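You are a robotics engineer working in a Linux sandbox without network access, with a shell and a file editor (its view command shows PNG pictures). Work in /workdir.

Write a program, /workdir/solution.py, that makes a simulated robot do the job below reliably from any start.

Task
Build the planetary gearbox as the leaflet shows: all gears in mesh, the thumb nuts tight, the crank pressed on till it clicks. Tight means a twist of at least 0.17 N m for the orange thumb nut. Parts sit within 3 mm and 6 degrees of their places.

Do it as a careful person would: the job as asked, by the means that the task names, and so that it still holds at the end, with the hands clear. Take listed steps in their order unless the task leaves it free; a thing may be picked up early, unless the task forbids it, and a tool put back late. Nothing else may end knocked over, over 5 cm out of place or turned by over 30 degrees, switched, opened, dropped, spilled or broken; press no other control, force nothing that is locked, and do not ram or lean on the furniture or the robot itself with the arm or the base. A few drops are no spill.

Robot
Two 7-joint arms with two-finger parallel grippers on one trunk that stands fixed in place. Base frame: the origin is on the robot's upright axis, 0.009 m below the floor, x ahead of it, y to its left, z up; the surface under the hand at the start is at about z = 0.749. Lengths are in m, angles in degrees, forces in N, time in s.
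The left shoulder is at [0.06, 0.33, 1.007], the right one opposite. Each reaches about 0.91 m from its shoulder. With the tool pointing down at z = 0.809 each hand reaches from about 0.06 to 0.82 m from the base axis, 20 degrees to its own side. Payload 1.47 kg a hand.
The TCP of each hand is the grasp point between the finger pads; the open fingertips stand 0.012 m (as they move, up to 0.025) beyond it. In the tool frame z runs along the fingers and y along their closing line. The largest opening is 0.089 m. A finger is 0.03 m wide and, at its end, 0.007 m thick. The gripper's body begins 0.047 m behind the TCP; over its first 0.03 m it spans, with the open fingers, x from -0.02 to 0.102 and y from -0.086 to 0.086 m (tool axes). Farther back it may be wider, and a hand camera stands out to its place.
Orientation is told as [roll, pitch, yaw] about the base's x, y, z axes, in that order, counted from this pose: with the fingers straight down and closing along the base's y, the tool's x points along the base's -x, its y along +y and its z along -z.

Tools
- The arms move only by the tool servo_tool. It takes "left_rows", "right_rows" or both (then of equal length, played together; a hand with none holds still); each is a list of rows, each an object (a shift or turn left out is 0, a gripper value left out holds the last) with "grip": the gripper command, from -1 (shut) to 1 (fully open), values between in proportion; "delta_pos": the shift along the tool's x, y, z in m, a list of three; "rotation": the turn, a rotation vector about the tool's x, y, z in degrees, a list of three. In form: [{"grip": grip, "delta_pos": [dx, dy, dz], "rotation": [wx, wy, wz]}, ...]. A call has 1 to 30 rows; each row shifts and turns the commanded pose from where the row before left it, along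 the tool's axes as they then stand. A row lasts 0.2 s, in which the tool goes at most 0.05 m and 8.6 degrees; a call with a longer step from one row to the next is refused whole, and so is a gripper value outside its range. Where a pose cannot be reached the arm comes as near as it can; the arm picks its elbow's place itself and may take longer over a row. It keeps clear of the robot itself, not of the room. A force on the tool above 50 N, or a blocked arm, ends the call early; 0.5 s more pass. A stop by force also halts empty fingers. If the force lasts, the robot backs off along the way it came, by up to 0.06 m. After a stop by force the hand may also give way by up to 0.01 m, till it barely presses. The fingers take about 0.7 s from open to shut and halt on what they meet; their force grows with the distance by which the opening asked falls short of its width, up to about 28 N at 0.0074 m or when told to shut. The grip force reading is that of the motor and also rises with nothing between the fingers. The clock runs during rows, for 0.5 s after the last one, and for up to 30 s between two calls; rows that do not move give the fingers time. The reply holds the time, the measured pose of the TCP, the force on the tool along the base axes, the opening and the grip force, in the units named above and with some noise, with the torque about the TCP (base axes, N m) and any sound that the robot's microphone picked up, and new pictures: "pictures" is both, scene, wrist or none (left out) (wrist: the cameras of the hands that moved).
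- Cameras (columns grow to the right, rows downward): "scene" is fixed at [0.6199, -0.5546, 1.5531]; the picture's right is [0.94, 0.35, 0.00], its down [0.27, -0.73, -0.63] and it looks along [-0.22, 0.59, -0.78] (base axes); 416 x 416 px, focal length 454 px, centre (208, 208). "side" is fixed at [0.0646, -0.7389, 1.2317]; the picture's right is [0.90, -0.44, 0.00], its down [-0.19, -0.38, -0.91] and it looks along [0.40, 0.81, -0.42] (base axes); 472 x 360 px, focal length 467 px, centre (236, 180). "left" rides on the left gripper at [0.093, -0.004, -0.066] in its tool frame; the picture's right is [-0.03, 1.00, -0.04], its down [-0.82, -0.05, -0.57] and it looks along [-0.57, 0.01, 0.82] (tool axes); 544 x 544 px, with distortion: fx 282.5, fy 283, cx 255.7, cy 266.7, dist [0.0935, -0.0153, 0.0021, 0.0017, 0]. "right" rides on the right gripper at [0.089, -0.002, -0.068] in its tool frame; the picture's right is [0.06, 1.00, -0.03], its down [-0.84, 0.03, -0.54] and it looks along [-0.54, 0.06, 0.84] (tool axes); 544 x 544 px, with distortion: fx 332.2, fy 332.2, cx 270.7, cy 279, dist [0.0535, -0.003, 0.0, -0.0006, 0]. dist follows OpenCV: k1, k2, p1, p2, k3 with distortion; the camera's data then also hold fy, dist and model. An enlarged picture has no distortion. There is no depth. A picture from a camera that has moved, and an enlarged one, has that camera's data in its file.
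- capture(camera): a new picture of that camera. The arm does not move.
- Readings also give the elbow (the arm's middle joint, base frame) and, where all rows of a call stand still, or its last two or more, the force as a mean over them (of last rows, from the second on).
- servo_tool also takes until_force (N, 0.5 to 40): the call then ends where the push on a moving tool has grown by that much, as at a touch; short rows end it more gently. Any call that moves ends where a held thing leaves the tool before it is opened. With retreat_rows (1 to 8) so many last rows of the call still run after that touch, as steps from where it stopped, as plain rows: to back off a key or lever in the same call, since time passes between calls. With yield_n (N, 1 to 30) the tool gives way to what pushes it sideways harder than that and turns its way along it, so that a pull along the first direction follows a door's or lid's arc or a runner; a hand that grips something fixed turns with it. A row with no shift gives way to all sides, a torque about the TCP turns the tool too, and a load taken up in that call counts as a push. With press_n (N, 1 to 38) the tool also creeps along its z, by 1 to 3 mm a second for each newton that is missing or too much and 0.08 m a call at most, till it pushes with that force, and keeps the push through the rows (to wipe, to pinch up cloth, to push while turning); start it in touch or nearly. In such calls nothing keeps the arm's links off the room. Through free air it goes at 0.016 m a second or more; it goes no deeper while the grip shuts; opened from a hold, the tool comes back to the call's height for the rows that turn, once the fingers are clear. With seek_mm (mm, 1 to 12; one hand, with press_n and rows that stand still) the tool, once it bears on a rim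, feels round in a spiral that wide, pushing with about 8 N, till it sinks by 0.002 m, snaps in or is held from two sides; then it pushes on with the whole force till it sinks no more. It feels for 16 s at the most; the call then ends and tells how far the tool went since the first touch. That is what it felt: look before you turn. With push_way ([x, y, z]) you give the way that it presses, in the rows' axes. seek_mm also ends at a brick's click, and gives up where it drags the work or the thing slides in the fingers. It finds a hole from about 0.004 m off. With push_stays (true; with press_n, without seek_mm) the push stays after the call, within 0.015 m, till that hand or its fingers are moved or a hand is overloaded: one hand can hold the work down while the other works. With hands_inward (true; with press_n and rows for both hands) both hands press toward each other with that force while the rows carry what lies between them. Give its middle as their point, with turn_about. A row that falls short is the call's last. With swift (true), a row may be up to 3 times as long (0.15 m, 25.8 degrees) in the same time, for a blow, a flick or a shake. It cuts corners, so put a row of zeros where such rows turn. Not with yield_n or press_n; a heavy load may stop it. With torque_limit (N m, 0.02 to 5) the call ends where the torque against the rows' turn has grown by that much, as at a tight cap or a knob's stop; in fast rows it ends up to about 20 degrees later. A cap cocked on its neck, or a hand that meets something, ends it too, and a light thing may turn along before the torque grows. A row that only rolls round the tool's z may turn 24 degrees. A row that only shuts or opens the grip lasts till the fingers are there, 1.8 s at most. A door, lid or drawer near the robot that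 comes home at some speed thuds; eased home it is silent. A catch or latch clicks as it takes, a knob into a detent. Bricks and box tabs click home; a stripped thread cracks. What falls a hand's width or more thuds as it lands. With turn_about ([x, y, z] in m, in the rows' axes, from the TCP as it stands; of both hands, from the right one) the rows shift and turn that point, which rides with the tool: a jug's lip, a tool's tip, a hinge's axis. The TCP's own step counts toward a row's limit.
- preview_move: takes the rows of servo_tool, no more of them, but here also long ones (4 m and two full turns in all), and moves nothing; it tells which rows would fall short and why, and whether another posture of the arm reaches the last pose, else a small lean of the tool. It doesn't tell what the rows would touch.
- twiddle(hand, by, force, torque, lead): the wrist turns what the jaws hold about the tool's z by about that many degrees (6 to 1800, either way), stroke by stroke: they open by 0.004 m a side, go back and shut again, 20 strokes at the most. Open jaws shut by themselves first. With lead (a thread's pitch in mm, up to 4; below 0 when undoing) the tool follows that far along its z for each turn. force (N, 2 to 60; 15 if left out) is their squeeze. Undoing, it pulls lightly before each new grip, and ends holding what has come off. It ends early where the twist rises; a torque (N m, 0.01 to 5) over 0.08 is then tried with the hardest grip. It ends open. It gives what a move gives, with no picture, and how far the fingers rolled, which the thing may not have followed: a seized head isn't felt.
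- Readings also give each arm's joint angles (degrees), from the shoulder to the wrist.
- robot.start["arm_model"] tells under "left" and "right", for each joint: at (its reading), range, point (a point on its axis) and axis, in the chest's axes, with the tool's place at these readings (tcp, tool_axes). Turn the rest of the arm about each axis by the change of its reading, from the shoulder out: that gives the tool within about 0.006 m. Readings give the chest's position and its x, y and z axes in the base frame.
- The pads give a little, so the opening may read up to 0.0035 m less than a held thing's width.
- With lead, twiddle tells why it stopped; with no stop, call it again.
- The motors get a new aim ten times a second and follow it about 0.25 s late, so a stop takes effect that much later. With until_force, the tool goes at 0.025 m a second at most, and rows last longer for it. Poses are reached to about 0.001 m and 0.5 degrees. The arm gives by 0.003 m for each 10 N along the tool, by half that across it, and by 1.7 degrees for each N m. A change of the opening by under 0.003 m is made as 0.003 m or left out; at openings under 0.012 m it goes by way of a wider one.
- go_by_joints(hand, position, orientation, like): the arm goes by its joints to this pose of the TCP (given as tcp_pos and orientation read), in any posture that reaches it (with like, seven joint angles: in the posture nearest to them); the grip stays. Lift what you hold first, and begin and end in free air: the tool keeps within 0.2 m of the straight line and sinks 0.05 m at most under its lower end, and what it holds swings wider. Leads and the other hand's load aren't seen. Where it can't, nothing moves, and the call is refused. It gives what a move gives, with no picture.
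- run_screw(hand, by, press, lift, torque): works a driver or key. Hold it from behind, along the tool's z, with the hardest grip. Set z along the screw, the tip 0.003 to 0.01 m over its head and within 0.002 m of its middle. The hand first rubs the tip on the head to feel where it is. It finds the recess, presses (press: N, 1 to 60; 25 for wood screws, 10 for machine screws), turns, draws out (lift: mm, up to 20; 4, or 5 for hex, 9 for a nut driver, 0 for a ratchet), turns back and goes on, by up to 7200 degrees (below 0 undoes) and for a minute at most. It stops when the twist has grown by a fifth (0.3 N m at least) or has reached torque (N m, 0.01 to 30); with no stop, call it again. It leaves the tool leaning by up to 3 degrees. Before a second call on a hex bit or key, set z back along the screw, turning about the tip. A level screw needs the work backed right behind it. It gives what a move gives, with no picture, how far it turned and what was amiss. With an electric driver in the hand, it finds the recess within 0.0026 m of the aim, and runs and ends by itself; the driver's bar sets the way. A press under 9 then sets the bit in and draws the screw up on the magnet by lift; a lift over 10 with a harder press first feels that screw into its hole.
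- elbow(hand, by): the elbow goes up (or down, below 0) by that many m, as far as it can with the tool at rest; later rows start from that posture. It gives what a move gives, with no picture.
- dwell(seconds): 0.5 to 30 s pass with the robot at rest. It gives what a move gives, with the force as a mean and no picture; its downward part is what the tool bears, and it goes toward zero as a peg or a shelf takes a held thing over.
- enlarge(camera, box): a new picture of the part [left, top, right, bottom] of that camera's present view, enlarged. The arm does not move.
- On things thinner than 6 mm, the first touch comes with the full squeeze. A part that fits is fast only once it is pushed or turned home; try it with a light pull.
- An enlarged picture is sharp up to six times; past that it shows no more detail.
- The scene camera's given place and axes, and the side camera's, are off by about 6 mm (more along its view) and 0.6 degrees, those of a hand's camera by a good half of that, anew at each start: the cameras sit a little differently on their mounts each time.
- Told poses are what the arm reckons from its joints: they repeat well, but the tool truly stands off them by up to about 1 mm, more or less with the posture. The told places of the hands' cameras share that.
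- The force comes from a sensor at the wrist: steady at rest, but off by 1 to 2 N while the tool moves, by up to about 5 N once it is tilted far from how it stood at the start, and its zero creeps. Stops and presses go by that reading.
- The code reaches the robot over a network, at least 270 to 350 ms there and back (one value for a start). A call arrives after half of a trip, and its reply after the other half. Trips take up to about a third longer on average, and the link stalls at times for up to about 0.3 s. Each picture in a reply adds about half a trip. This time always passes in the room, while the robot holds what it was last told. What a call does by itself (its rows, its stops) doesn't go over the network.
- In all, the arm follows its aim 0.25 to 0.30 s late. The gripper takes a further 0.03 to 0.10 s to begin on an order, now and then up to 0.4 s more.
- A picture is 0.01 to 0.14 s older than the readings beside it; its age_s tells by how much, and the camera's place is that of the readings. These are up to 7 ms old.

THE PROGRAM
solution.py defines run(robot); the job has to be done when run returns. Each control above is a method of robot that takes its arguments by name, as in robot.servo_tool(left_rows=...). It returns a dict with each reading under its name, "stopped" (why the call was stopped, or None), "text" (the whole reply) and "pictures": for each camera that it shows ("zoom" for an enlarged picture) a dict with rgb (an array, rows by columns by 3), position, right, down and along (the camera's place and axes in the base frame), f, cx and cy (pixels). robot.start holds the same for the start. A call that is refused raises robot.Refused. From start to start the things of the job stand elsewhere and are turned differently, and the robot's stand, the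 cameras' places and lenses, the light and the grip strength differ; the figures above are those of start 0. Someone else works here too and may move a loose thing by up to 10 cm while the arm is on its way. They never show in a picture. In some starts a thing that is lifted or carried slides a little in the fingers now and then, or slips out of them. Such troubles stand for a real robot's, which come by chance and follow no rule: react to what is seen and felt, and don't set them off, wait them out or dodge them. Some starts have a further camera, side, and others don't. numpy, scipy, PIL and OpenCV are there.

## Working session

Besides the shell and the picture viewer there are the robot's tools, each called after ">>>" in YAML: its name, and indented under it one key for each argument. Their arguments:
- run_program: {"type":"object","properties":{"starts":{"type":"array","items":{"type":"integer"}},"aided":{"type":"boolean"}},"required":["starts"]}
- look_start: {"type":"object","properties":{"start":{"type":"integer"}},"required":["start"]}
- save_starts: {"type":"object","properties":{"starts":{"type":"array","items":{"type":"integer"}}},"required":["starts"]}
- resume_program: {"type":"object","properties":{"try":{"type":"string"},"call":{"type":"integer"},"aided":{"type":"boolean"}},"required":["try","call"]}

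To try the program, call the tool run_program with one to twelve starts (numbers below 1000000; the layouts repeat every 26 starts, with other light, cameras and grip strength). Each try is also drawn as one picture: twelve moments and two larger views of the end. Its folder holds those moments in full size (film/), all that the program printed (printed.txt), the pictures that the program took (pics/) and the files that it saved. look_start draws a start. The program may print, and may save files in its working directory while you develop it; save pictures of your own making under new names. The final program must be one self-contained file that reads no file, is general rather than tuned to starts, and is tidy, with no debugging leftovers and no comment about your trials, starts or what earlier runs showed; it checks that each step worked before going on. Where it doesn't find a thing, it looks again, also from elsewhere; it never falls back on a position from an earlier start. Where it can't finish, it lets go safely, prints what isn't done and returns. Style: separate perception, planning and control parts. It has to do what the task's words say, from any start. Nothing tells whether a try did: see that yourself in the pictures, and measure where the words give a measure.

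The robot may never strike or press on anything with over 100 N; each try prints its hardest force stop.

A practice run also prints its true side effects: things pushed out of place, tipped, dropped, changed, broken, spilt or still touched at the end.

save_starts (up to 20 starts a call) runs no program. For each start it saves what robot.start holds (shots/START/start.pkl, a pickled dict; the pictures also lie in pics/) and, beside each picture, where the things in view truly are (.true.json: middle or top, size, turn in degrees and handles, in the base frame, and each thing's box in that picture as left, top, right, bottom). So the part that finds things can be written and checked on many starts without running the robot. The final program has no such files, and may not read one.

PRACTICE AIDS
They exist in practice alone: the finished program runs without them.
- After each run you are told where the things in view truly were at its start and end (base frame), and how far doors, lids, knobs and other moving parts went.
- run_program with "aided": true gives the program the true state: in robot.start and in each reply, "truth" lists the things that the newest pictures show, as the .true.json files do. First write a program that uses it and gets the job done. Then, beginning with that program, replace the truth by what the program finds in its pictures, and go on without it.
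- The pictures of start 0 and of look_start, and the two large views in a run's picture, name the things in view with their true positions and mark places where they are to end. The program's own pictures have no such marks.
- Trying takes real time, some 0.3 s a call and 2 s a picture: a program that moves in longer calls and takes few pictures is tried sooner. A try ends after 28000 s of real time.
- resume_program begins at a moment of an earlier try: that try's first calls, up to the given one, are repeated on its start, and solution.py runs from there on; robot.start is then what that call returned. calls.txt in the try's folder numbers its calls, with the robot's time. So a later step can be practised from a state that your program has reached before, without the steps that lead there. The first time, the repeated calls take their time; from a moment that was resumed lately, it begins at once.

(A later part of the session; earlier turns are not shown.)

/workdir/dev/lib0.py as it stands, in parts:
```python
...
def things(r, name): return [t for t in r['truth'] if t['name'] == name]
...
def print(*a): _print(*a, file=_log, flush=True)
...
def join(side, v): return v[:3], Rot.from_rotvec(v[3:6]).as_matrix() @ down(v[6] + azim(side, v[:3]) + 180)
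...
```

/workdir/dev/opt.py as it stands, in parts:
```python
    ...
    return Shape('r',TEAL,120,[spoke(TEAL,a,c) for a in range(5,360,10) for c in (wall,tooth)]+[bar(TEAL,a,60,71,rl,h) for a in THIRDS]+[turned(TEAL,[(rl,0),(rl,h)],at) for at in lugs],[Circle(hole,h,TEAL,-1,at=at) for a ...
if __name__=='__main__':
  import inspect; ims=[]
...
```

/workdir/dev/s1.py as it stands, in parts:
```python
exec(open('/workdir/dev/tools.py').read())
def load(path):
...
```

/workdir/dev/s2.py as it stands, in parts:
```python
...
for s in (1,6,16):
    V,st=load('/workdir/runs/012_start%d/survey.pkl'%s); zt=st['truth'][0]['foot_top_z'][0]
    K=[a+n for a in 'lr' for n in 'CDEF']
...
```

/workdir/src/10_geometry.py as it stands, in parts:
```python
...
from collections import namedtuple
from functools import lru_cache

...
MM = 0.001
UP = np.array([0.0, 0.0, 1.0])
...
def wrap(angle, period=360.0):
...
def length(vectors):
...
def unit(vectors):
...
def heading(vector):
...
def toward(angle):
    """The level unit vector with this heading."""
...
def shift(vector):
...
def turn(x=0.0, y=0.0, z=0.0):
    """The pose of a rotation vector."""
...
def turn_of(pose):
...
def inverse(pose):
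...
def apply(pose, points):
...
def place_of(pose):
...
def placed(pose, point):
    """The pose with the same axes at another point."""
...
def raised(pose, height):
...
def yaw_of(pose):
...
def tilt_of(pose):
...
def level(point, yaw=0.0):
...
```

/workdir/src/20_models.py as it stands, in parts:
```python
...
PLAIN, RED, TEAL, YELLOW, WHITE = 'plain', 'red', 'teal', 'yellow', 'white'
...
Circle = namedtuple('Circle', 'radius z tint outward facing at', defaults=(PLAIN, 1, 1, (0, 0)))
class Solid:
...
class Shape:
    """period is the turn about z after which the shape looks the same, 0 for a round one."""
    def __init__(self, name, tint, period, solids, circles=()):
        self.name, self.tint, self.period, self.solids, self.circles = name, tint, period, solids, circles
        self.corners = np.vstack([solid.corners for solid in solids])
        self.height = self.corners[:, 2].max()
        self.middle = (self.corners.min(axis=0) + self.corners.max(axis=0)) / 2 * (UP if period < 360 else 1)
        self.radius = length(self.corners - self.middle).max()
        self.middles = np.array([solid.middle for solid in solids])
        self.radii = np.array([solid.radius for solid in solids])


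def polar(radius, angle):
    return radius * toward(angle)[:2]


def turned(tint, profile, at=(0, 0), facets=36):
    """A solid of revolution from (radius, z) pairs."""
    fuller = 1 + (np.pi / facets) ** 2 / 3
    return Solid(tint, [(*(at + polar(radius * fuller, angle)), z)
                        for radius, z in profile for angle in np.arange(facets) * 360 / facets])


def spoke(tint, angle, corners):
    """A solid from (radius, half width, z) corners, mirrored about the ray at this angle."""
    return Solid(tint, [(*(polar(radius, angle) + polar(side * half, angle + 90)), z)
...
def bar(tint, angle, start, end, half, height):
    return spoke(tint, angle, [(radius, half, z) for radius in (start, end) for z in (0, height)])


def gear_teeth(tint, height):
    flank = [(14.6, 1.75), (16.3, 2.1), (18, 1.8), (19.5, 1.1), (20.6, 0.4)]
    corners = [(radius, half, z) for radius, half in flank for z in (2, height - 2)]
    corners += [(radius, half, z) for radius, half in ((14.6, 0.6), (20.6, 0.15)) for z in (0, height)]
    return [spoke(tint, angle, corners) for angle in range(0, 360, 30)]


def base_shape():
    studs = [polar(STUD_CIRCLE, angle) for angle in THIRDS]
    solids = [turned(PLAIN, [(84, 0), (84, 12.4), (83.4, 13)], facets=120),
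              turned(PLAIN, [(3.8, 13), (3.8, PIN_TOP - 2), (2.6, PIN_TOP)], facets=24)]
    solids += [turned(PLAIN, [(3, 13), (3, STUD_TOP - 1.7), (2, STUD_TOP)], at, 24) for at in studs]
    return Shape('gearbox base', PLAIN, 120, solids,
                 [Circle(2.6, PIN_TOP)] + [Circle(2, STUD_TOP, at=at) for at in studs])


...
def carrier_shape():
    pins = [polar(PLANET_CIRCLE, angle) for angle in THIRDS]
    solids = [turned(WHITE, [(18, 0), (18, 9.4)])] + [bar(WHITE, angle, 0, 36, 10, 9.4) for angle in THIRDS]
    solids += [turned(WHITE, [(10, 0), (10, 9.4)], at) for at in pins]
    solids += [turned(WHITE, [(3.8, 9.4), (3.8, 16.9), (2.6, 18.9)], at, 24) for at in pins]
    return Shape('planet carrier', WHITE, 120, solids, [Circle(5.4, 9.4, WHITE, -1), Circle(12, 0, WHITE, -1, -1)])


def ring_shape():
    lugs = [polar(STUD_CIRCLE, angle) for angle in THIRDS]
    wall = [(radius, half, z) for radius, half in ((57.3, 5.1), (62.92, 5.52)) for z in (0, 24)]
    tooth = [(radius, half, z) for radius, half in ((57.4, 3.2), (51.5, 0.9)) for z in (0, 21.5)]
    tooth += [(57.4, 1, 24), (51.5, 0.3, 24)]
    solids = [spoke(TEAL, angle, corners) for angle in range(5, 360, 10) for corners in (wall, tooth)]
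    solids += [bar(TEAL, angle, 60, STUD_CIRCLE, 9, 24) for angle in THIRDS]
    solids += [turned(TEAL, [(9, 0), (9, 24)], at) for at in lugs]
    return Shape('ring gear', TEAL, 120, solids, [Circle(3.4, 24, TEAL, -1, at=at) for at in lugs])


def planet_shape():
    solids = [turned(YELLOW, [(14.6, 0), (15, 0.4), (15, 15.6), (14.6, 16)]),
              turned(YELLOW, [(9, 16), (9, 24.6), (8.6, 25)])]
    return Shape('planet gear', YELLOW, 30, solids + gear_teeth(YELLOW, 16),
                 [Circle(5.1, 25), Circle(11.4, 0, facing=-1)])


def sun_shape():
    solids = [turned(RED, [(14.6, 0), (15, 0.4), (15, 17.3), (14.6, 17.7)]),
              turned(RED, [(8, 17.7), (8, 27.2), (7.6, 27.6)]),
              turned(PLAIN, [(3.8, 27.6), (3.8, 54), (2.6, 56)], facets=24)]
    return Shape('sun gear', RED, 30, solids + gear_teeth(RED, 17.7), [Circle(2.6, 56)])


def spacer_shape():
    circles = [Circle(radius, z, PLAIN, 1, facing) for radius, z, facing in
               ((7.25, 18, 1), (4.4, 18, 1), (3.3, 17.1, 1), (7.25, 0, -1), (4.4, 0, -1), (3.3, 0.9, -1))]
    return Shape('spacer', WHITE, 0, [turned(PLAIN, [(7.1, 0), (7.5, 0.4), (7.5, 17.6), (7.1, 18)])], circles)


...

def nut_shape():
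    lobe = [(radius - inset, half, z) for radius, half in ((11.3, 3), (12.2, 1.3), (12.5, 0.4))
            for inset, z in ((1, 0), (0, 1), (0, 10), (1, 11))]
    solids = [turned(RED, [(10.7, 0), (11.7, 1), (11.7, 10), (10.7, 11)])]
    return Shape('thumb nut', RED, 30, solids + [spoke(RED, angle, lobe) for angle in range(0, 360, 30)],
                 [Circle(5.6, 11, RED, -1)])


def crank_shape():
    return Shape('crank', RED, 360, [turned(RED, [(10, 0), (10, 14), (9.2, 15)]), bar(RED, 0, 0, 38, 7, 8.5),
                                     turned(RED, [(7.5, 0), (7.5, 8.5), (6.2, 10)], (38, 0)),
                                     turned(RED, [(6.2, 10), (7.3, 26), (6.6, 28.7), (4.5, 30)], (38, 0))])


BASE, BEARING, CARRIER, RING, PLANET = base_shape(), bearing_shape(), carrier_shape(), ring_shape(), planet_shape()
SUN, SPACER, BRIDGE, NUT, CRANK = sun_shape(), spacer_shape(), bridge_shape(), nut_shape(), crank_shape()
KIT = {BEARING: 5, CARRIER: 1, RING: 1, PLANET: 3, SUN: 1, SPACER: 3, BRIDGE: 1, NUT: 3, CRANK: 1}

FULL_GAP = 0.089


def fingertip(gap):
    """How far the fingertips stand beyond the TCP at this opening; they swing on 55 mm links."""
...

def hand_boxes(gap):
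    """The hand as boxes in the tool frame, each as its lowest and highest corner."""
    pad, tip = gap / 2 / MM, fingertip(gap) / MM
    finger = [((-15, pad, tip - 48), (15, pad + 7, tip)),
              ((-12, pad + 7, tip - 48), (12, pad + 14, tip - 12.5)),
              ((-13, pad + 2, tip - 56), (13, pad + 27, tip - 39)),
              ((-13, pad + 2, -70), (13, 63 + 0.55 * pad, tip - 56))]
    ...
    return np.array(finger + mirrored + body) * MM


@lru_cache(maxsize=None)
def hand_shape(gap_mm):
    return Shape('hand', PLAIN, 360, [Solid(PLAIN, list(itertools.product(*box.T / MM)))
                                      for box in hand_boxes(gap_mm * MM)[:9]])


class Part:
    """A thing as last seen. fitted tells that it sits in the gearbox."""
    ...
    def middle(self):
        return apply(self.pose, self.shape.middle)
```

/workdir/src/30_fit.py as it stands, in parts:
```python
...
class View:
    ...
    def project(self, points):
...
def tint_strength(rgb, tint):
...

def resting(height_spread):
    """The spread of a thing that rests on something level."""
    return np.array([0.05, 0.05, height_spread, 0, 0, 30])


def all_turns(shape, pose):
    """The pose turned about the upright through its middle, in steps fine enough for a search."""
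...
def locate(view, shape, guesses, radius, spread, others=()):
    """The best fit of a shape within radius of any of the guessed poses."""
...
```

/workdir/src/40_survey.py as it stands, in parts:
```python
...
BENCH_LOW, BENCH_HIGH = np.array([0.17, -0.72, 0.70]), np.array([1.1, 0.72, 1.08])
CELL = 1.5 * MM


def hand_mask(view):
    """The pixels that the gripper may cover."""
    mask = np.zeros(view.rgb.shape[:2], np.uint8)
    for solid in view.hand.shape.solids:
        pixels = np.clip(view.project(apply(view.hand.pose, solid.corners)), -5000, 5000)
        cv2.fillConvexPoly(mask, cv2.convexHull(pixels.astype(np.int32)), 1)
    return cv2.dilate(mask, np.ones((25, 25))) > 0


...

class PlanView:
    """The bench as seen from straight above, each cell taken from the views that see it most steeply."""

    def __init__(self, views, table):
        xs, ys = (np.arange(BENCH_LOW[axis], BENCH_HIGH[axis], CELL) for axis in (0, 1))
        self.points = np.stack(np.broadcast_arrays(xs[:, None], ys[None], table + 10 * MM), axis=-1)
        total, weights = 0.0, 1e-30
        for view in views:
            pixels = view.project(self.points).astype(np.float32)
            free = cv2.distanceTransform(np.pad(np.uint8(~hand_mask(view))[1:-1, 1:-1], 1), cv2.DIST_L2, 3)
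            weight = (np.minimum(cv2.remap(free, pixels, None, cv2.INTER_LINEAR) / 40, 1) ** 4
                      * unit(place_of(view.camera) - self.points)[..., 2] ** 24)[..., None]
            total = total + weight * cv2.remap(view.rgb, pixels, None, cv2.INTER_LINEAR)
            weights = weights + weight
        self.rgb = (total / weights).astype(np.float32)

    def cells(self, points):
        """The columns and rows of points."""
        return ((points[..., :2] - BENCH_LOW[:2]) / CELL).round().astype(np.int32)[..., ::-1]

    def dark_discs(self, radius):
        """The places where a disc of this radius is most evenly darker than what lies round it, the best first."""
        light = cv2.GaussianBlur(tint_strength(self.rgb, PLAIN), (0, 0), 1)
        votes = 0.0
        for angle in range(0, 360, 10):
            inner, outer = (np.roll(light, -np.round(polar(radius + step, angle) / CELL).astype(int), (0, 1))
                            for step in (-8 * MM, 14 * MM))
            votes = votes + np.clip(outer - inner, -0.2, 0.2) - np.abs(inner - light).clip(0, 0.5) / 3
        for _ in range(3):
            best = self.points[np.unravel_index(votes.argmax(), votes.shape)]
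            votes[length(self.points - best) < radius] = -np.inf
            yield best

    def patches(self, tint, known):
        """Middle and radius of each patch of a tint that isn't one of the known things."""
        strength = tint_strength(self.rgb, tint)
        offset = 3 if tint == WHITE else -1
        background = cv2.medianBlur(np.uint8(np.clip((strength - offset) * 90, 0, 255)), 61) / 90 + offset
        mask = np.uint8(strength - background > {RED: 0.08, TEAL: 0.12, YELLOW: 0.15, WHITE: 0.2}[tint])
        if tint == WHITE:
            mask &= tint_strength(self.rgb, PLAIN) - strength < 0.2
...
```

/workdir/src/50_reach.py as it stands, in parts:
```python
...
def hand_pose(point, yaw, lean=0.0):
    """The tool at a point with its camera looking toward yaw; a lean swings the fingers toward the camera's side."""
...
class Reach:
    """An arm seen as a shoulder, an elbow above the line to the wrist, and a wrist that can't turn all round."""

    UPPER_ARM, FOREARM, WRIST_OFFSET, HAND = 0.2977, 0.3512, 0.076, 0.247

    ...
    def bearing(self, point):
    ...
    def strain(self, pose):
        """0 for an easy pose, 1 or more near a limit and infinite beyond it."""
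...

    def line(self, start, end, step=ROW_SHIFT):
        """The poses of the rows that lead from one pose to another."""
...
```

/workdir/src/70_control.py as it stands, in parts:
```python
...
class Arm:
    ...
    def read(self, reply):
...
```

View /workdir/v/a.png

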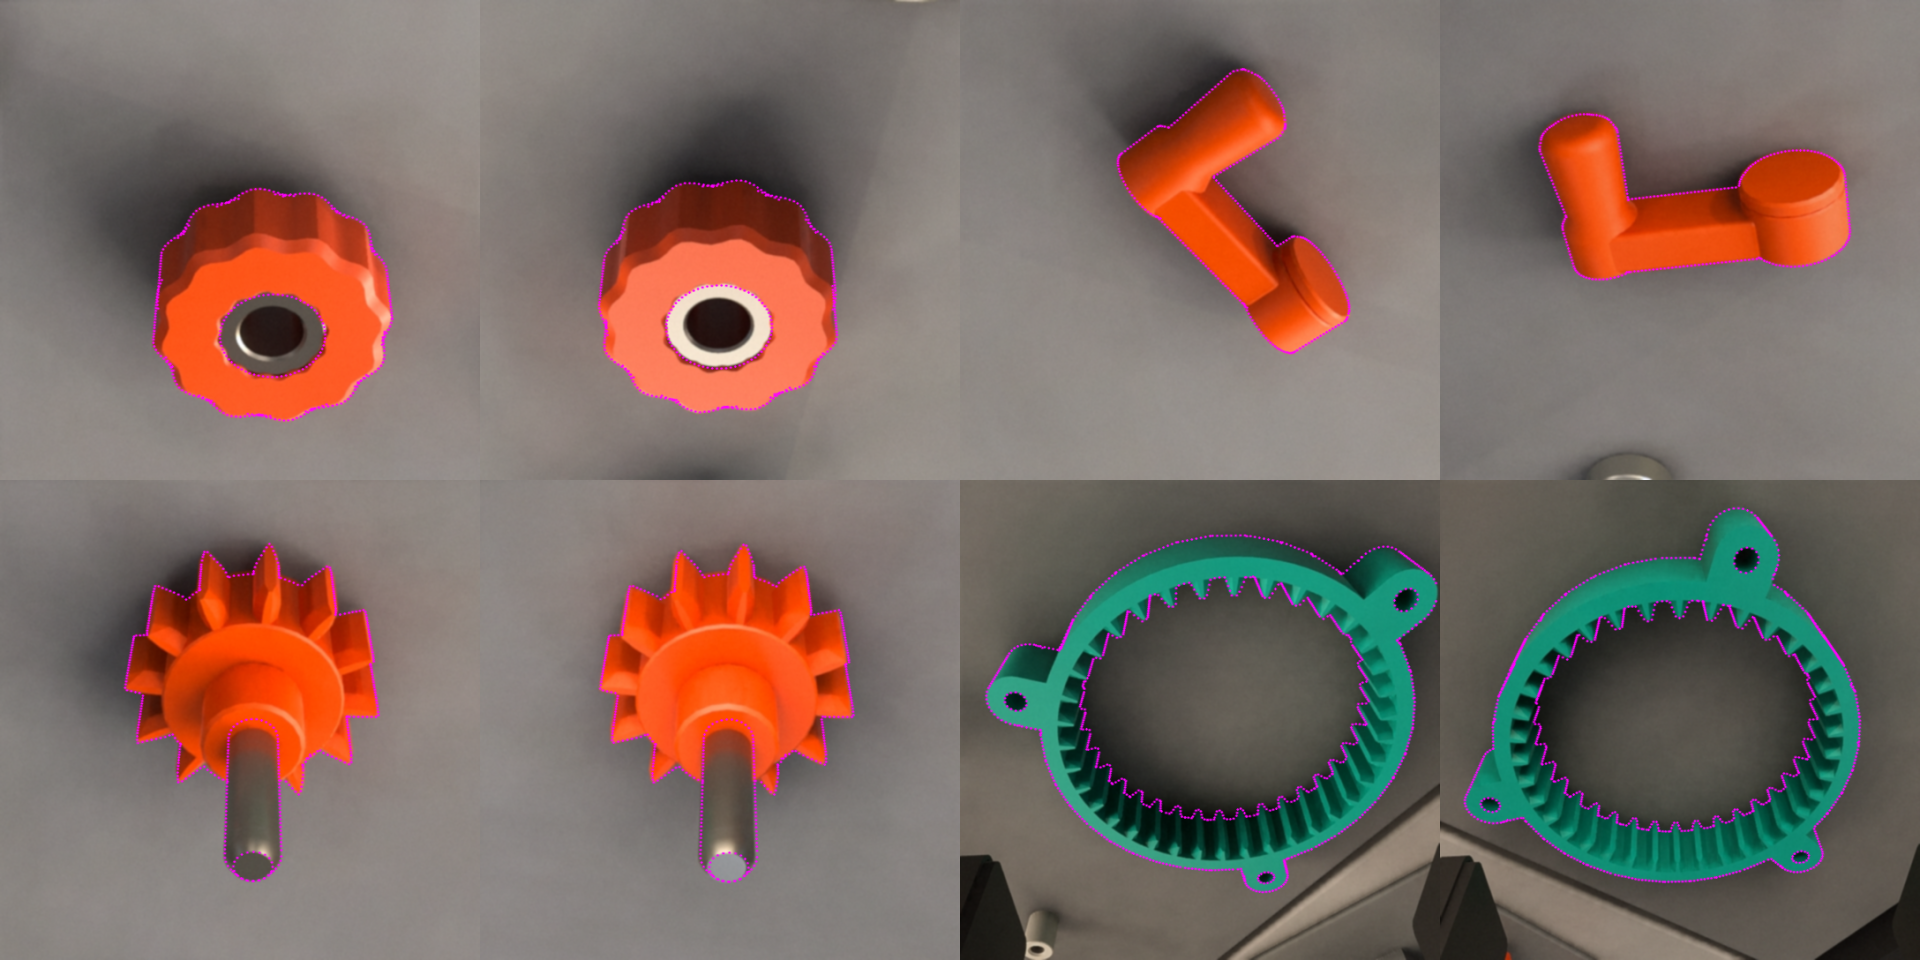

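```bash
cd /workdir && python3 - <<'EOF'
s=open('src/20_models.py').read()
def rep(a,b):
    global s
    assert s.count(a)==1,a
    s=s.replace(a,b)
rep("""def gear_teeth(tint, height):""","""def gear_body(tint, foot):""")
rep("""for z in (2, height - 2)]""","""for z in (foot + 2, foot + 14)]""")
rep("""for z in (0, height)]
    return [spoke(tint, angle, corners) for angle in range(0, 360, 30)]""","""for z in (foot, foot + 16)]
    return ([turned(tint, [(14.6, foot), (15, foot + 0.4), (15, foot + 15.6), (14.6, foot + 16)])]
            + [spoke(tint, angle, corners) for angle in range(0, 360, 30)])""")
a=s.index('def planet_shape'); b=s.index('def spacer_shape')
s=s[:a]+'''def planet_shape():
    return Shape('planet gear', YELLOW, 30, gear_body(YELLOW, 0) + [turned(YELLOW, [(9, 16), (9, 24.6), (8.6, 25)])],
                 [Circle(5.1, 25), Circle(11.4, 0, facing=-1)])


def sun_shape():
    solids = [turned(RED, [(8, 0), (8, 27.4), (7.6, 27.8)]),
              turned(PLAIN, [(3.8, 27.8), (3.8, 54.2), (2.6, 56.2)], facets=24)]
    return Shape('sun gear', RED, 30, gear_body(RED, 1.8) + solids, [Circle(2.6, 56.2)])


'''+s[b:]
rep("""((57.4, 3.2), (51.5, 0.9)) for z in (0, 21.5)]
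    tooth += [(57.4, 1, 24), (51.5, 0.3, 24)]""","""((57.4, 2.9), (51.8, 0.5)) for z in (2.8, 21.5)]
    tooth += [(radius, half, z) for radius, half in ((57.4, 1), (51.8, 0.4)) for z in (0, 24)]""")
a=s.index('def nut_shape'); b=s.index('BASE, BEARING')
s=s[:a]+'''def nut_shape():
    lobe = [(radius - inset, half, z) for radius, half in ((11.3, 3), (12.2, 1.3), (12.5, 0.4))
            for inset, z in ((1, 3), (0, 4), (0, 12), (1, 13))]
    solids = [turned(RED, [(7, 0), (7, 3)]), turned(RED, [(10.7, 3), (11.7, 4), (11.7, 12), (10.7, 13)])]
    return Shape('thumb nut', RED, 30, solids + [spoke(RED, angle, lobe) for angle in range(0, 360, 30)],
                 [Circle(5.45, 13, RED, -1)])


def crank_shape():
    solids = [turned(RED, [(9.6, 0), (10, 0.4), (10, 13.1), (9.2, 14.1)]), bar(RED, 0, 0, 38, 6, 9.1),
              turned(RED, [(7.5, 0), (7.5, 9.1), (6.05, 10.6)], (38, 0)),
              turned(RED, [(6.05, 10.6), (7.3, 27), (6.6, 28.7), (4.5, 30)], (38, 0))]
    return Shape('crank', RED, 360, solids, [Circle(5.1, 0, facing=-1)])


'''+s[b:]
rep("""
FULL_GAP = 0.089
""","""
# The turns about its own x by which a part can come to rest.
RESTS = {PLANET: (90, 142, 180), SUN: (90, 114), SPACER: (90,), NUT: (90, 180), CRANK: (90, -90),
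         CARRIER: (180,), BEARING: (90,)}

# Where the jaws can shut on a thing: the middle between them, the headings of their closing line, the width, and
# the span of heights that the pads may touch. fits tells that the part can be built in while held so.
Hold = namedtuple('Hold', 'at headings width low high fits', defaults=(True,))
ANY_HEADING, BETWEEN_TEETH = range(0, 360, 15), range(15, 360, 30)
HOLDS = {
    BASE: [Hold((0, 0), ANY_HEADING, 7.6, 20, 38)],
    BEARING: [Hold((0, 0), ANY_HEADING, 22, 1.6, 7)],
    CARRIER: [Hold(polar(33, angle), (angle - 90, angle + 90), 20, 2, 9.4) for angle in THIRDS],
    RING: [Hold(polar(56.5, lug + angle), (lug + angle, lug + angle + 180), 13, low, 24)
           for lug in THIRDS for angle in (30, 40, 60, 80, 90) for low in (12.5, 19)],
    PLANET: [Hold((0, 0), ANY_HEADING, 18, 17.6, 25), Hold((0, 0), BETWEEN_TEETH, 40, 2, 14, False)],
    SUN: [Hold((0, 0), ANY_HEADING, 16, 19.8, 27.8), Hold((0, 0), BETWEEN_TEETH, 40, 2, 16, False)],
    SPACER: [Hold((0, 0), ANY_HEADING, 15, 4, 18)],
    BRIDGE: [Hold(polar(34, angle), (angle - 90, angle + 90), 18, 1.8, 9.2) for angle in THIRDS],
    NUT: [Hold((0, 0), BETWEEN_TEETH, 24.3, 4, 12)],
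    CRANK: [Hold((0, 0), (90, 270), 20, 3, 14), Hold((17.75, 0), (0, 180), 55.5, 1.6, 14, False)],
}

FULL_GAP = 0.089
""")
rep("""        self.radii = np.array([solid.radius for solid in solids])
""","""        self.radii = np.array([solid.radius for solid in solids])

    @cached_property
    def cloud(self):
        \"\"\"Points a few millimetres apart all over the shape.\"\"\"
        points = [self.corners]
        for solid in self.solids:
            spans = zip(solid.corners.min(axis=0), solid.corners.max(axis=0))
            grid = np.array(list(itertools.product(*(np.linspace(*span, int(np.ptp(span) / (4 * MM)) + 3)
                                                     for span in spans))))
            walls = [np.c_[solid.corners[:, :2], np.full(len(solid.corners), z)] for z in np.unique(grid[:, 2])]
            grid = np.vstack([grid, *walls])
            depth = -(grid @ solid.faces[:, :3].T + solid.faces[:, 3]).max(axis=1)
            points.append(grid[(depth > -0.1 * MM) & (depth < 1 * MM)])
        return thinned(np.vstack(points), 2 * MM)
""")
rep("""        return apply(self.pose, self.shape.middle)
""","""        return apply(self.pose, self.shape.middle)

    @property
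    def cloud(self):
        return apply(self.pose, self.shape.cloud)

    @property
    def upright(self):
        return tilt_of(self.pose) < 25


def lying(shape, tilt):
    \"\"\"The pose of a shape that rests on the plane z = 0 with this tilt, its middle over the origin.\"\"\"
    pose = turn(x=tilt) @ turn(z=15 if tilt and shape.period == 30 else 0) @ shift(-shape.middle)
    return raised(pose, -apply(pose, shape.corners)[:, 2].min())
""")
rep("def hand_boxes(gap):","@lru_cache(maxsize=None)\ndef hand_boxes(gap):")
open('src/20_models.py','w').write(s.rstrip('\n')+'\n\n\n')
s=open('src/10_geometry.py').read()
rep("from functools import lru_cache","from functools import cached_property, lru_cache")
s=s.rstrip('\n')+'''


def thinned(points, cell):
    return points[np.sort(np.unique(np.floor(points / cell), axis=0, return_index=True)[1])]


def box_corners(boxes):
    return np.array([corner for box in boxes for corner in itertools.product(*box.T)])


def distance_to_segment(points, start, end):
    share = np.clip((points - start) @ (end - start) / ((end - start) @ (end - start)), 0, 1)
    return length(points - start - share[:, None] * (end - start))


'''
open('src/10_geometry.py','w').write(s)

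s=open('src/40_survey.py').read()
s=s[:s.index('class PlanView')]
s+='''class PlanView:
    """A view redrawn as seen from straight above the bench."""

    def __init__(self, view, table):
        xs, ys = (np.arange(BENCH_LOW[axis], BENCH_HIGH[axis], CELL) for axis in (0, 1))
        self.view = view
        self.points = np.stack(np.broadcast_arrays(xs[:, None], ys[None], table + 10 * MM), axis=-1)
        self.pixels = view.project(self.points).astype(np.float32)
        self.rgb = cv2.remap(view.rgb, self.pixels, None, cv2.INTER_LINEAR, borderMode=cv2.BORDER_REFLECT)

    def open_cells(self, known):
        """The cells that are in view and covered neither by the hand nor by one of the known things."""
        covered = cv2.dilate(cover(self.view, known), np.ones((9, 9))) | hand_mask(self.view)
        return cv2.remap(1 - covered, self.pixels, None, cv2.INTER_NEAREST)

    def dark_disc(self, radius, seen):
        """Where a disc of this radius is most evenly darker than what lies round it, if anywhere."""
        light = cv2.GaussianBlur(tint_strength(self.rgb, PLAIN), (0, 0), 1)
        light[seen == 0], votes = np.nan, 0.0
        for angle in range(0, 360, 10):
            inner, outer = (np.roll(light, -np.round(polar(radius + step, angle) / CELL).astype(int), (0, 1))
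                            for step in (-8 * MM, 14 * MM))
            votes = votes + np.nan_to_num(np.clip((outer - inner) / 0.3, -1, 1)) / 36
        votes = cv2.GaussianBlur(votes, (0, 0), 2)
        best = np.unravel_index(votes.argmax(), votes.shape)
        return [Patch(PLAIN, self.points[best], radius)] if votes[best] > 0.35 else []

    def tinted(self, tint, seen):
        """The patches that have clearly more of a tint than what lies round them."""
        strength = tint_strength(self.rgb, tint)
        offset = 3 if tint == WHITE else -1
        background = cv2.medianBlur(np.uint8(np.clip((strength - offset) * 90, 0, 255)), 71) / 90 + offset
        mask = seen & (strength - background > {RED: 0.08, TEAL: 0.12, YELLOW: 0.15, WHITE: 0.2}[tint])
        if tint == WHITE:
            mask &= tint_strength(self.rgb, PLAIN) - strength < 0.2
        mask = cv2.morphologyEx(mask, cv2.MORPH_CLOSE, np.ones((3, 3)))
        contours = cv2.findContours(mask, cv2.RETR_EXTERNAL, cv2.CHAIN_APPROX_SIMPLE)[0]
        circles = [cv2.minEnclosingCircle(contour) for contour in contours
                   if cv2.contourArea(cv2.convexHull(contour)) * CELL ** 2 > 40 * MM ** 2]
        return [Patch(tint, self.points[round(row), round(column)], radius * CELL)
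                for (column, row), radius in circles]

    def patches(self, tint, known):
        seen = self.open_cells(known)
        return self.dark_disc(BASE.footprint, seen) if tint == PLAIN else self.tinted(tint, seen)


def could_be(patch, shape):
    return patch.tint == shape.tint and 0.55 * shape.footprint < patch.radius < 2.2 * shape.radius


def identify(view, patch, shapes, floor, tumbled, others=()):
    """Which of the shapes suits a patch best, and its fit. A tumbled part may lie any way up."""
    fits = []
    for shape in shapes:
        for tilt in (0, *(RESTS.get(shape, ()) if tumbled or shape is CRANK else ())):
            guesses = all_turns(shape, shift([*patch.middle[:2], floor]) @ lying(shape, tilt))
            radius = abs(patch.radius - shape.footprint) + 0.2 * shape.radius + 8 * MM
            fits.append((shape, locate(view, shape, guesses, radius, resting(4 * MM, 5 if tilt else 0), others)))
    return max(fits, key=lambda pair: pair[1].score)


def calibrate(views, points):
    """The camera's error on its mount, and the true place of one point that each view has measured."""
    seen = np.array([view.local(point) for view, point in zip(views, points)])

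    def misses(values):
        error = shift(values[:3] * MM) @ turn(*values[3:6])
        off = np.array([apply(inverse(view.camera @ error), values[6:] * MM) for view in views]) - seen
        in_depth = unit(seen) * (off * unit(seen)).sum(axis=1)[:, None]
        return np.r_[(off - 0.85 * in_depth).ravel() / (0.15 * MM), values[:3] / 5, values[3:6] / 0.5]

    values = least_squares(misses, np.r_[np.zeros(6), np.mean(points, axis=0) / MM]).x
    values = least_squares(misses, values, loss='soft_l1').x
    return shift(values[:3] * MM) @ turn(*values[3:6]), values[6:] * MM, np.std(misses(values))


class Bench:
    """What is known of the bench: its height, the things of the kit, and points on everything else."""

    def __init__(self):
        self.table = None
        self.parts = []
        self.clutter = np.empty((0, 3))
        self.extent = None

    @property
    def base(self):
        return self.all(BASE)[0]

    def all(self, shape):
        return [part for part in self.parts if part.shape is shape]

    def fitted(self, shape=None):
        return [part for part in self.parts if part.fitted and shape in (None, part.shape)]

    def loose(self, shape):
        return [part for part in self.all(shape) if not part.fitted]

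    def missing(self):
        return [shape for shape, count in KIT.items() if len(self.all(shape)) < count]

    def near(self, point, radius, but=None):
        return [part for part in self.parts
                if part is not but and length((part.middle - point)[:2]) < radius + part.shape.radius]

    def take_stock(self, points):
        """Keeps the points that belong to no part as clutter, and the area over which the parts lie as safe ground."""
        clouds = np.vstack([part.cloud for part in self.parts])
        self.extent = ConvexHull(clouds[:, :2]).equations
        points = points[points[:, 2] > self.table + 15 * MM]
        points = points[cKDTree(clouds * [1, 1, 0.5]).query(points * [1, 1, 0.5])[0] > 22 * MM]
        crowd = cKDTree(points)
        tops = thinned(points, 10 * MM)
        tops = tops[crowd.query_ball_point(tops, 12 * MM, return_length=True) > 25]
        columns = np.vstack([tops - depth * UP for depth in np.arange(0, 0.35, 0.02)])
        self.clutter = thinned(columns[columns[:, 2] > self.table], 15 * MM)


'''
rep('''def hand_mask(view):
    """The pixels that the gripper may cover."""
    mask = np.zeros(view.rgb.shape[:2], np.uint8)
    for solid in view.hand.shape.solids:
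        pixels = np.clip(view.project(apply(view.hand.pose, solid.corners)), -5000, 5000)
        cv2.fillConvexPoly(mask, cv2.convexHull(pixels.astype(np.int32)), 1)
    return cv2.dilate(mask, np.ones((25, 25))) > 0
''','''def cover(view, things):
    """The pixels that the things cover."""
    mask = np.zeros(view.rgb.shape[:2], np.uint8)
    for thing in things:
        for solid in thing.shape.solids:
            pixels = np.clip(view.project(apply(thing.pose, solid.corners)), -5000, 5000)
            cv2.fillConvexPoly(mask, cv2.convexHull(pixels.astype(np.int32)), 1)
    return mask


def hand_mask(view):
    return cv2.dilate(cover(view, [view.hand]), np.ones((25, 25))) > 0
''')
rep("CELL = 1.5 * MM\n","CELL = 1.5 * MM\n\nPatch = namedtuple('Patch', 'tint middle radius')\n")
open('src/40_survey.py','w').write(s)
s=open('src/20_models.py').read()
rep("KIT = {BEARING","KIT = {BASE: 1, BEARING")
rep("""        self.middles =""","""        self.footprint = length((self.corners - self.middle)[:, :2]).max()
        self.middles =""")
rep("[Solid(PLAIN, list(itertools.product(*box.T / MM)))\n                                      for box in hand_boxes(gap_mm * MM)[:9]]","[Solid(PLAIN, box_corners([box]) / MM) for box in hand_boxes(gap_mm * MM)[:9]]")
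open('src/20_models.py','w').write(s)
s=open('src/30_fit.py').read()
rep('''def resting(height_spread):''','''def resting(height_spread, tilt_spread=0.0):''')
rep("height_spread, 0, 0, 30]","height_spread, tilt_spread, tilt_spread, 30]")
open('src/30_fit.py','w').write(s)
EOF
cat > src/60_plan.py <<'EOF'
# ----------------------------------------------------------------------------------------------------------------
# Planning: grasps, places to set things down, viewpoints and routes
# ----------------------------------------------------------------------------------------------------------------

Grasp = namedtuple('Grasp', 'tool width cost')  # tool is the hand's pose in the frame of the part
Transfer = namedtuple('Transfer', 'cost reach grasp opening goal')

STRAIGHT, LEANING, FOR_RIGHTING = (0,), (0, 15, 25, 35, 45, -15), (-10, -17)
WIDEST_LEAN = 57


def grasps(part, leans, to_fit=False):
    """The ways to take a part with the closing line level, the pads as low as they may go."""
    frame = part.pose if part.upright else shift([*part.middle[:2], part.cloud[:, 2].min()])
    posed = inverse(frame) @ part.pose
    for hold in HOLDS[part.shape]:
        contacts = apply(posed, [np.r_[hold.at, z] * MM for z in np.linspace(hold.low, hold.high, 8)])
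        floor, tip = (hold.low if part.upright else 1.6) * MM, fingertip(hold.width * MM)
        for angle, lean in itertools.product(hold.headings if hold.fits or not to_fit else (), leans):
            line = posed[:3, :3] @ toward(angle)
            if abs(line[2]) > 0.13:
                continue
            axes, found = hand_pose(0, heading(line) - 90, lean), []
            for slide in (0,) if part.upright and not lean else np.arange(-16, 17, 2) * MM:
                point = contacts.mean(axis=0) + slide * toward(heading(line) - 90)
                point[2] = floor + 15 * MM * abs(axes[2, 0])
                tool = placed(axes, point - tip * axes[:3, 2])
                local = apply(inverse(tool), contacts)
                bite = np.minimum(15 * MM - np.abs(local[:, 0]), tip - local[:, 2]).max()
                if bite > 2.5 * MM:
                    found.append(Grasp(inverse(posed) @ tool, hold.width * MM, 4 * MM / bite + abs(lean) / 50))
            yield from sorted(found, key=lambda grasp: grasp.cost)[:1 if part.upright else None]


def lean_of(tool):
    return np.degrees(np.arctan2(tool[2, 0], -tool[2, 2]))


class Planner:
    def __init__(self, bench, reaches):
        self.bench, self.reaches = bench, reaches
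        self.failures = []

    def wariness(self, reach, tool):
        """The cost of a pose for being like one in which something went wrong."""
        return sum(max(0.0, 1 - length(turn_of(inverse(pose) @ tool)) / 50)
                   for failed, pose in self.failures
                   if failed is reach and length(place_of(pose) - place_of(tool)) < 0.04)

    def obstacles(self, but=None):
        """Points on everything that stands on the bench, and the room to be left round each."""
        parts = np.vstack([np.empty((0, 3))] + [part.cloud for part in self.bench.parts if part is not but])
        return np.vstack([parts, self.bench.clutter]), np.r_[np.zeros(len(parts)), [12 * MM] * len(self.bench.clutter)]

    def clearance(self, reach, tool, boxes, obstacles):
        """How far the hand's boxes and the forearm keep from the obstacles and, but for the fingers, the bench."""
        points, room = obstacles
        slack = np.where(boxes[:, 1, 2] > -0.005, 0, 3 * MM)
        middles, halves = boxes.mean(axis=1), np.ptp(boxes, axis=1) / 2
        undersides = apply(tool, middles)[:, 2] - halves @ np.abs(tool[2, :3]) - slack
        gaps = [0.03, undersides[slack > 0].min() - self.bench.table]
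        close = (np.abs(points[:, :2] - tool[:2, 3]).max(axis=1) < 0.22) & (points[:, 2] > undersides.min() - 0.04)
        local, heights, local_room = apply(inverse(tool), points[close]), points[close, 2], room[close]
        for middle, half, underside, margin in zip(middles, halves, undersides, slack):
            tall = heights > underside - 0.04
            distances = length(np.maximum(np.abs(local[tall] - middle) - half, 0)) - local_room[tall]
            gaps.append(distances.min(initial=1) - margin)
        joints = (*reach.joints(tool), apply(tool, [0, 0, -0.2]))
        lowest = min(joint[2] for joint in joints) - reach.GIRTH
        tall = points[points[:, 2] > lowest - 0.03]
        gaps += [distance_to_segment(tall, *link).min(initial=1) - reach.GIRTH for link in itertools.pairwise(joints)]
        return min(*gaps, lowest - self.bench.table)

    def crowding(self, reach, tool, gap, obstacles):
        clearance = self.clearance(reach, tool, hand_boxes(gap), obstacles)
        return (3 * MM / clearance) ** 2 if clearance > 1 * MM else np.inf

    def picks(self, part, options):
        """The workable ways to pick a part up, as transfers without a goal, the cheapest first."""
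        obstacles, found = self.obstacles(but=part), []
        own = part.cloud, np.zeros(len(part.shape.cloud))
        for grasp, reach in itertools.product(options, self.reaches):
            tool = part.pose @ grasp.tool
            cost = grasp.cost + reach.strain(tool)
            if cost < np.inf and self.clearance(reach, tool, hand_boxes(grasp.width + 6 * MM), own) > 1 * MM:
                for spare, penalty in ((14 * MM, 0.0), (7 * MM, 0.4)):
                    crowding = self.crowding(reach, tool, grasp.width + spare, obstacles)
                    total = cost + crowding + penalty + self.wariness(reach, tool)
                    found.append(Transfer(total, reach, grasp, grasp.width + spare, None))
                    if crowding < 0.4:
                        break
        return sorted((pick for pick in found if pick.cost < np.inf), key=lambda pick: pick.cost)

    def cheapest(self, part, transfers):
        """The best of the transfers, counting what it takes to put the part at the goal; None if none will do."""
        obstacles, known, best = self.obstacles(but=part), {}, None
        for transfer in sorted(transfers, key=lambda transfer: transfer.cost):
            if best and transfer.cost >= best.cost:
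                break
            reach, tool, gap = transfer.reach, transfer.goal @ transfer.grasp.tool, transfer.grasp.width + LETTING_GO
            key = reach, gap, (tool.round(4) + 0.0).tobytes()
            if key not in known:
                known[key] = reach.strain(tool)
                if known[key] < np.inf:
                    known[key] += self.crowding(reach, tool, gap, obstacles) + self.wariness(reach, tool)
            if transfer.cost + known[key] < (best.cost if best else np.inf):
                best = transfer._replace(cost=transfer.cost + known[key])
        return best

    def fitting(self, part, goals):
        """The transfer that takes a part straight to one of the goals."""
        picks = self.picks(part, grasps(part, STRAIGHT, to_fit=True)) if part.upright else []
        return self.cheapest(part, [
            pick._replace(goal=goal, cost=pick.cost + abs(wrap(yaw_of(goal) - yaw_of(part.pose))) / 1000)
            for pick, goal in itertools.product(picks, goals)])

    def free_spots(self, part, destination):
        """Free places from which an arm can take a part on to its destination, each with a cost."""
        low, high, table = BENCH_LOW, BENCH_HIGH, self.bench.table
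        grid = np.mgrid[low[0]:high[0]:0.01, low[1]:high[1]:0.01].reshape(2, -1).T
        inside = -(grid @ self.bench.extent[:, :2].T + self.bench.extent[:, 2]).max(axis=1)
        room = cKDTree(self.obstacles(but=part)[0][:, :2]).query(grid)[0] - part.shape.radius
        usable = (inside > min(part.shape.radius, 0.04)) & (room > 8 * MM)
        spots = np.c_[grid, np.full(len(grid), table), 0.015 / room][usable]
        for spot in thinned(spots[np.argsort(spots[:, 3])], [0.06, 0.06, 1, np.inf]):
            onward = min(reach.ease(spot[:3]) + reach.ease(destination) for reach in self.reaches)
            if onward < np.inf:
                yield spot[:3], spot[3] + 2 * onward + length(spot[:3] - part.middle)

    def relay(self, part, destination):
        """The transfer that sets a part down as it lies, where it is handier."""
        rest = shift(-np.r_[part.middle[:2], part.cloud[:, 2].min()]) @ part.pose
        if part.upright:
            rest = turn(z=yaw_of(part.pose)) @ lying(part.shape, 0)
        picks = self.picks(part, grasps(part, LEANING))
        picks = [pick for reach in self.reaches for pick in [pick for pick in picks if pick.reach is reach][:3]]
        transfers = []
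        for pick, (spot, cost), yaw in itertools.product(picks, self.free_spots(part, destination),
                                                         range(-150, 181, 30)):
            goal = level(spot, yaw) @ rest
            cost += abs(yaw) / 500 + 1 - goal[:3, 2] @ toward(pick.reach.bearing(spot))
            transfers.append(pick._replace(goal=goal, cost=pick.cost + cost))
        return self.cheapest(part, transfers)

    def righting(self, part, destination):
        """The transfer that turns a lying part so nearly upright that it settles on its foot."""
        spots, transfers, seen = list(self.free_spots(part, destination)), [], set()
        for pick in self.picks(part, grasps(part, FOR_RIGHTING)):
            axis = pick.grasp.tool[2, :3]
            short = np.degrees(np.arctan2(axis[0], -axis[2])) % 360 - WIDEST_LEAN
            key = pick.reach, pick.grasp.tool.tobytes()
            if short > 125 or key in seen:
                continue
            seen.add(key)
            tool = hand_pose(0, 180, WIDEST_LEAN + min(short, 0))
            rest = tool @ inverse(pick.grasp.tool)
            foot = apply(rest, part.shape.corners)[:, 2].min()
            fall = max(0.0, foot - apply(tool, box_corners(hand_boxes(pick.grasp.width)))[:, 2].min() + 1 * MM)
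            rest = shift(-np.r_[apply(rest, part.shape.middle)[:2], foot - fall]) @ rest
            transfers += [pick._replace(goal=level(spot, pick.reach.bearing(spot) + aside) @ rest,
                                        cost=pick.cost + cost + max(short, 0) / 20 + fall / (3 * MM))
                          for (spot, cost), aside in itertools.product(spots, (0, -12, 12)) if fall < 8 * MM]
        return self.cheapest(part, transfers)

    def viewpoints(self, reach, mount, point, radius, like, boxes, but=None):
        """Poses from which the hand's camera looks steeply down on a ball, those nearest to a given pose first."""
        obstacles, found = self.obstacles(but), []
        for extra, lean, yaw in itertools.product((0, 0.05, 0.12), (0, 20, 40), range(-160, 181, 20)):
            distance = max(0.17, 2.4 * radius) + extra
            slant = np.arcsin(radius / distance) + np.radians(4)
            tool = hand_pose(0, heading(like[:3, 1]) - 90 + yaw, lean)
            tool = placed(tool, point - apply(tool, place_of(mount) + distance * np.r_[-np.sin(slant), 0, np.cos(slant)]))
            cost = reach.strain(tool) / 2 + abs(yaw) / 120 + abs(lean - lean_of(like)) / 30 + extra * 8
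            if cost < np.inf:
                found.append((cost + self.wariness(reach, tool), tool))
        return (tool for _, tool in sorted(found, key=lambda pair: pair[0])
                if self.clearance(reach, tool, boxes, obstacles) > 15 * MM)

    def route(self, reach, start, goal, boxes, but=None):
        """The corners of the lowest way up, across and down that keeps clear of everything."""
        obstacles = self.obstacles(but)
        for height in self.bench.table + np.array([0.07, 0.1, 0.13, 0.16, 0.2, 0.25, 0.31, 0.38]):
            first, last = (raised(pose, max(0.0, height - pose[2, 3])) for pose in (start, goal))
            if all(self.clearance(reach, pose, boxes, obstacles) > 12 * MM
                   for pose in (first, *reach.line(first, last, 0.02))):
                break
        return [pose for pose, then in ((first, start), (last, goal)) if pose[2, 3] > then[2, 3] + 1 * MM] + [goal]


EOF
python3 - <<'EOF'
s=open('/workdir/src/50_reach.py').read()
s=s.replace("UPPER_ARM, FOREARM, WRIST_OFFSET, HAND = 0.2977, 0.3512, 0.076, 0.247","UPPER_ARM, FOREARM, WRIST_OFFSET, HAND, GIRTH = 0.2977, 0.3512, 0.076, 0.247, 0.055")
s=s.replace('''    def line(self''','''    def ease(self, point):
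        """The strain of working straight down on a point."""
        return self.strain(hand_pose(point + 0.03 * UP, self.bearing(point) + 180))

    def line(self''')
open('/workdir/src/50_reach.py','w').write(s)
s=open('/workdir/src/20_models.py').read()
s=s.replace("FULL_GAP = 0.089\n","FULL_GAP, LETTING_GO = 0.089, 0.007\n")
open('/workdir/src/20_models.py','w').write(s)
EOF
cat > dev/p1.py <<'EOF'
exec(open('/workdir/dev/tools.py').read())
import json
NAMES={'gearbox base':BASE,'red bearing':BEARING,'planet carrier':CARRIER,'ring gear':RING,'planet gear':PLANET,'sun gear':SUN,'three-armed bridge':BRIDGE,'white spacer':SPACER}
def truth(s):
    T={}
    for f in glob.glob(f'/workdir/shots/{s}/pics/*.true.json'):
        for t in json.load(open(f))['things']: T[(t['name'],*t['centre'])]=t
    return list(T.values())
def true_pose(t):
    sh=NAMES[t['name']]; best=None
    for off in ({BASE:[90],CARRIER:[0],RING:[0],BRIDGE:[90]}.get(sh,[0])):
        c=apply(turn(z=off),sh.corners); mid=(c.max(0)+c.min(0))/2*[1,1,0]*(sh is not BASE)
        return level([*t['centre'][:2],t['foot_top_z'][0]],t['yaw'])@shift(-mid)@turn(z=off)
def bench_of(s):
    b=Bench(); T=truth(s); b.table=min(t['foot_top_z'][0] for t in T)
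    b.parts=[Part(NAMES[t['name']],true_pose(t)) for t in T]; b.extent=ConvexHull(np.vstack([p.cloud for p in b.parts])[:,:2]).equations; return b
RS=[Reach(np.array([.06,y,1.007])) for y in (.33,-.33)]
if __name__=='__main__':
  t=time.time(); print({s.name:len(s.cloud) for s in KIT},time.time()-t)
  for s in map(int,sys.argv[1:]):
    b=bench_of(s); P=Planner(b,RS); B=b.base.pose; out=[]; t=time.time()
    for sh,z,st in ((CARRIER,14,120),(RING,13,120),(BRIDGE,55,120),(BEARING,13,15),(PLANET,24,30),(SPACER,60,15),(SUN,60,30)):
        for p in b.all(sh):
            goals=[B@level([.071*(sh is SPACER),0,z*MM],a) for a in range(0,360,st)]
            f=P.fitting(p,goals); tag='%s%.1f'%('LR'[RS.index(f.reach)],f.cost) if f else None
            if not f:
                f=P.relay(p,place_of(goals[0])); tag='rel%s%d/%.1f'%('LR'[RS.index(f.reach)],round(lean_of(p.pose@f.grasp.tool)),f.cost) if f else 'NONE'
            if tag[0] not in 'LR' or f.cost>3: out.append(sh.name[:8]+':'+tag)
    print(s,'%.1fs'%(time.time()-t),' '.join(out))
EOF
python3 dev/p1.py $(seq 0 25)
```

```text
{'gearbox base': 5070, 'bearing': 224, 'planet carrier': 1541, 'ring gear': 5170, 'planet gear': 1205, 'sun gear': 1474, 'spacer': 184, 'bridge': 1727, 'thumb nut': 396, 'crank': 862} 0.09681987762451172
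0 3.7s bearing:L3.4 bearing:L3.4 bearing:L3.4 bearing:R3.4 bearing:R3.4
1 5.3s bearing:R3.4 bearing:R3.4 bearing:relR25/3.0 bearing:R3.4 bearing:R3.4 planet g:relL0/2.1 planet g:relR15/2.4 spacer:relL0/1.9
2 4.2s bearing:L3.4 bearing:L3.4 bearing:L3.4 bearing:relR15/2.6 bearing:L3.4 spacer:relL25/2.4
3 3.2s bearing:L3.4 bearing:L3.4 bearing:L3.4 bearing:R3.4 bearing:R3.4
4 3.5s bearing:L3.4 bearing:R3.4 bearing:L3.4 bearing:R3.4 bearing:R3.4
5 3.3s bearing:L3.4 bearing:L3.4 bearing:L3.4 bearing:L3.4 bearing:L3.4 planet g:relL15/2.1 sun gear:relR15/2.2
6 4.6s bearing:L3.4 bearing:L3.4 bearing:L3.4 bearing:R3.9 bearing:L3.5 planet g:relL15/2.2 spacer:NONE spacer:NONE spacer:NONE
7 3.6s bearing:L3.4 bearing:L3.4 bearing:L3.4 bearing:L3.4 bearing:R3.4 planet g:relL35/3.1 sun gear:relL15/2.6
8 4.2s bearing:R3.4 bearing:R3.4 bearing:R3.6 bearing:L3.4 bearing:R3.4 spacer:NONE
9 3.3s bearing:L3.4 bearing:L3.4 bearing:L3.4 bearing:R4.3 bearing:R3.8 planet g:relL15/2.1 sun gear:relR35/2.7
10 3.7s bearing:L3.5 bearing:L3.4 bearing:L3.4 bearing:relR0/2.0 bearing:relL45/3.7 planet g:relL15/2.2 spacer:relR35/3.9 spacer:relR15/3.1
11 4.1s bearing:R3.4 bearing:R3.5 bearing:R3.7 bearing:R3.4 bearing:R3.4 spacer:relL0/1.8 spacer:relR25/2.3
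12 4.3s bearing:L3.4 bearing:L3.4 bearing:L3.4 bearing:L3.4 bearing:relR15/2.7 planet g:relR15/2.5 planet g:relL35/3.2
13 3.1s bearing:L3.4 bearing:L3.4 bearing:L3.4 bearing:L3.4 bearing:L3.4 planet g:relR45/3.3
14 3.5s bearing:L3.4 bearing:R3.4 bearing:L3.4 bearing:L3.4 bearing:L3.4
15 2.9s bearing:L3.4 bearing:L3.4 bearing:L3.4 bearing:R3.4 bearing:R3.5
16 9.6s planet c:NONE bridge:NONE bearing:NONE bearing:NONE bearing:NONE bearing:NONE bearing:NONE planet g:NONE planet g:NONE planet g:NONE spacer:NONE spacer:NONE spacer:NONE sun gear:NONE
17 2.9s bearing:L3.4 bearing:L3.4 bearing:R3.4 bearing:R3.4 bearing:L3.4
18 3.2s bearing:L3.4 bearing:L3.4 bearing:L3.4 bearing:R3.4 bearing:R3.5
19 3.3s bearing:L3.4 bearing:L3.4 bearing:L3.5 bearing:L3.4 bearing:R3.4
20 3.8s planet c:relL25/2.7 bearing:L3.4 bearing:L3.5 bearing:relR15/2.5 bearing:R3.4 bearing:L3.4 planet g:relL45/3.0
21 5.0s bearing:L3.4 bearing:L3.5 bearing:L3.4 bearing:L3.4 bearing:L3.4 planet g:relR0/1.8 planet g:relL15/2.5 planet g:relR15/2.3 spacer:relL15/2.2 sun gear:relL15/2.4
22 3.2s bearing:L3.4 bearing:L3.4 bearing:L3.4 bearing:R3.4 bearing:L3.4
23 3.9s bearing:L3.6 bearing:L3.4 bearing:L3.4 bearing:R3.6 bearing:L3.4 spacer:relR15/2.1 sun gear:relR25/2.4
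24 3.0s bearing:L3.4 bearing:R3.4 bearing:L3.4 bearing:L3.4 bearing:R3.7
25 5.1s bearing:L3.4 bearing:L3.8 bearing:L3.4 bearing:R3.4 bearing:relR15/3.1 sun gear:relR15/2.4
```

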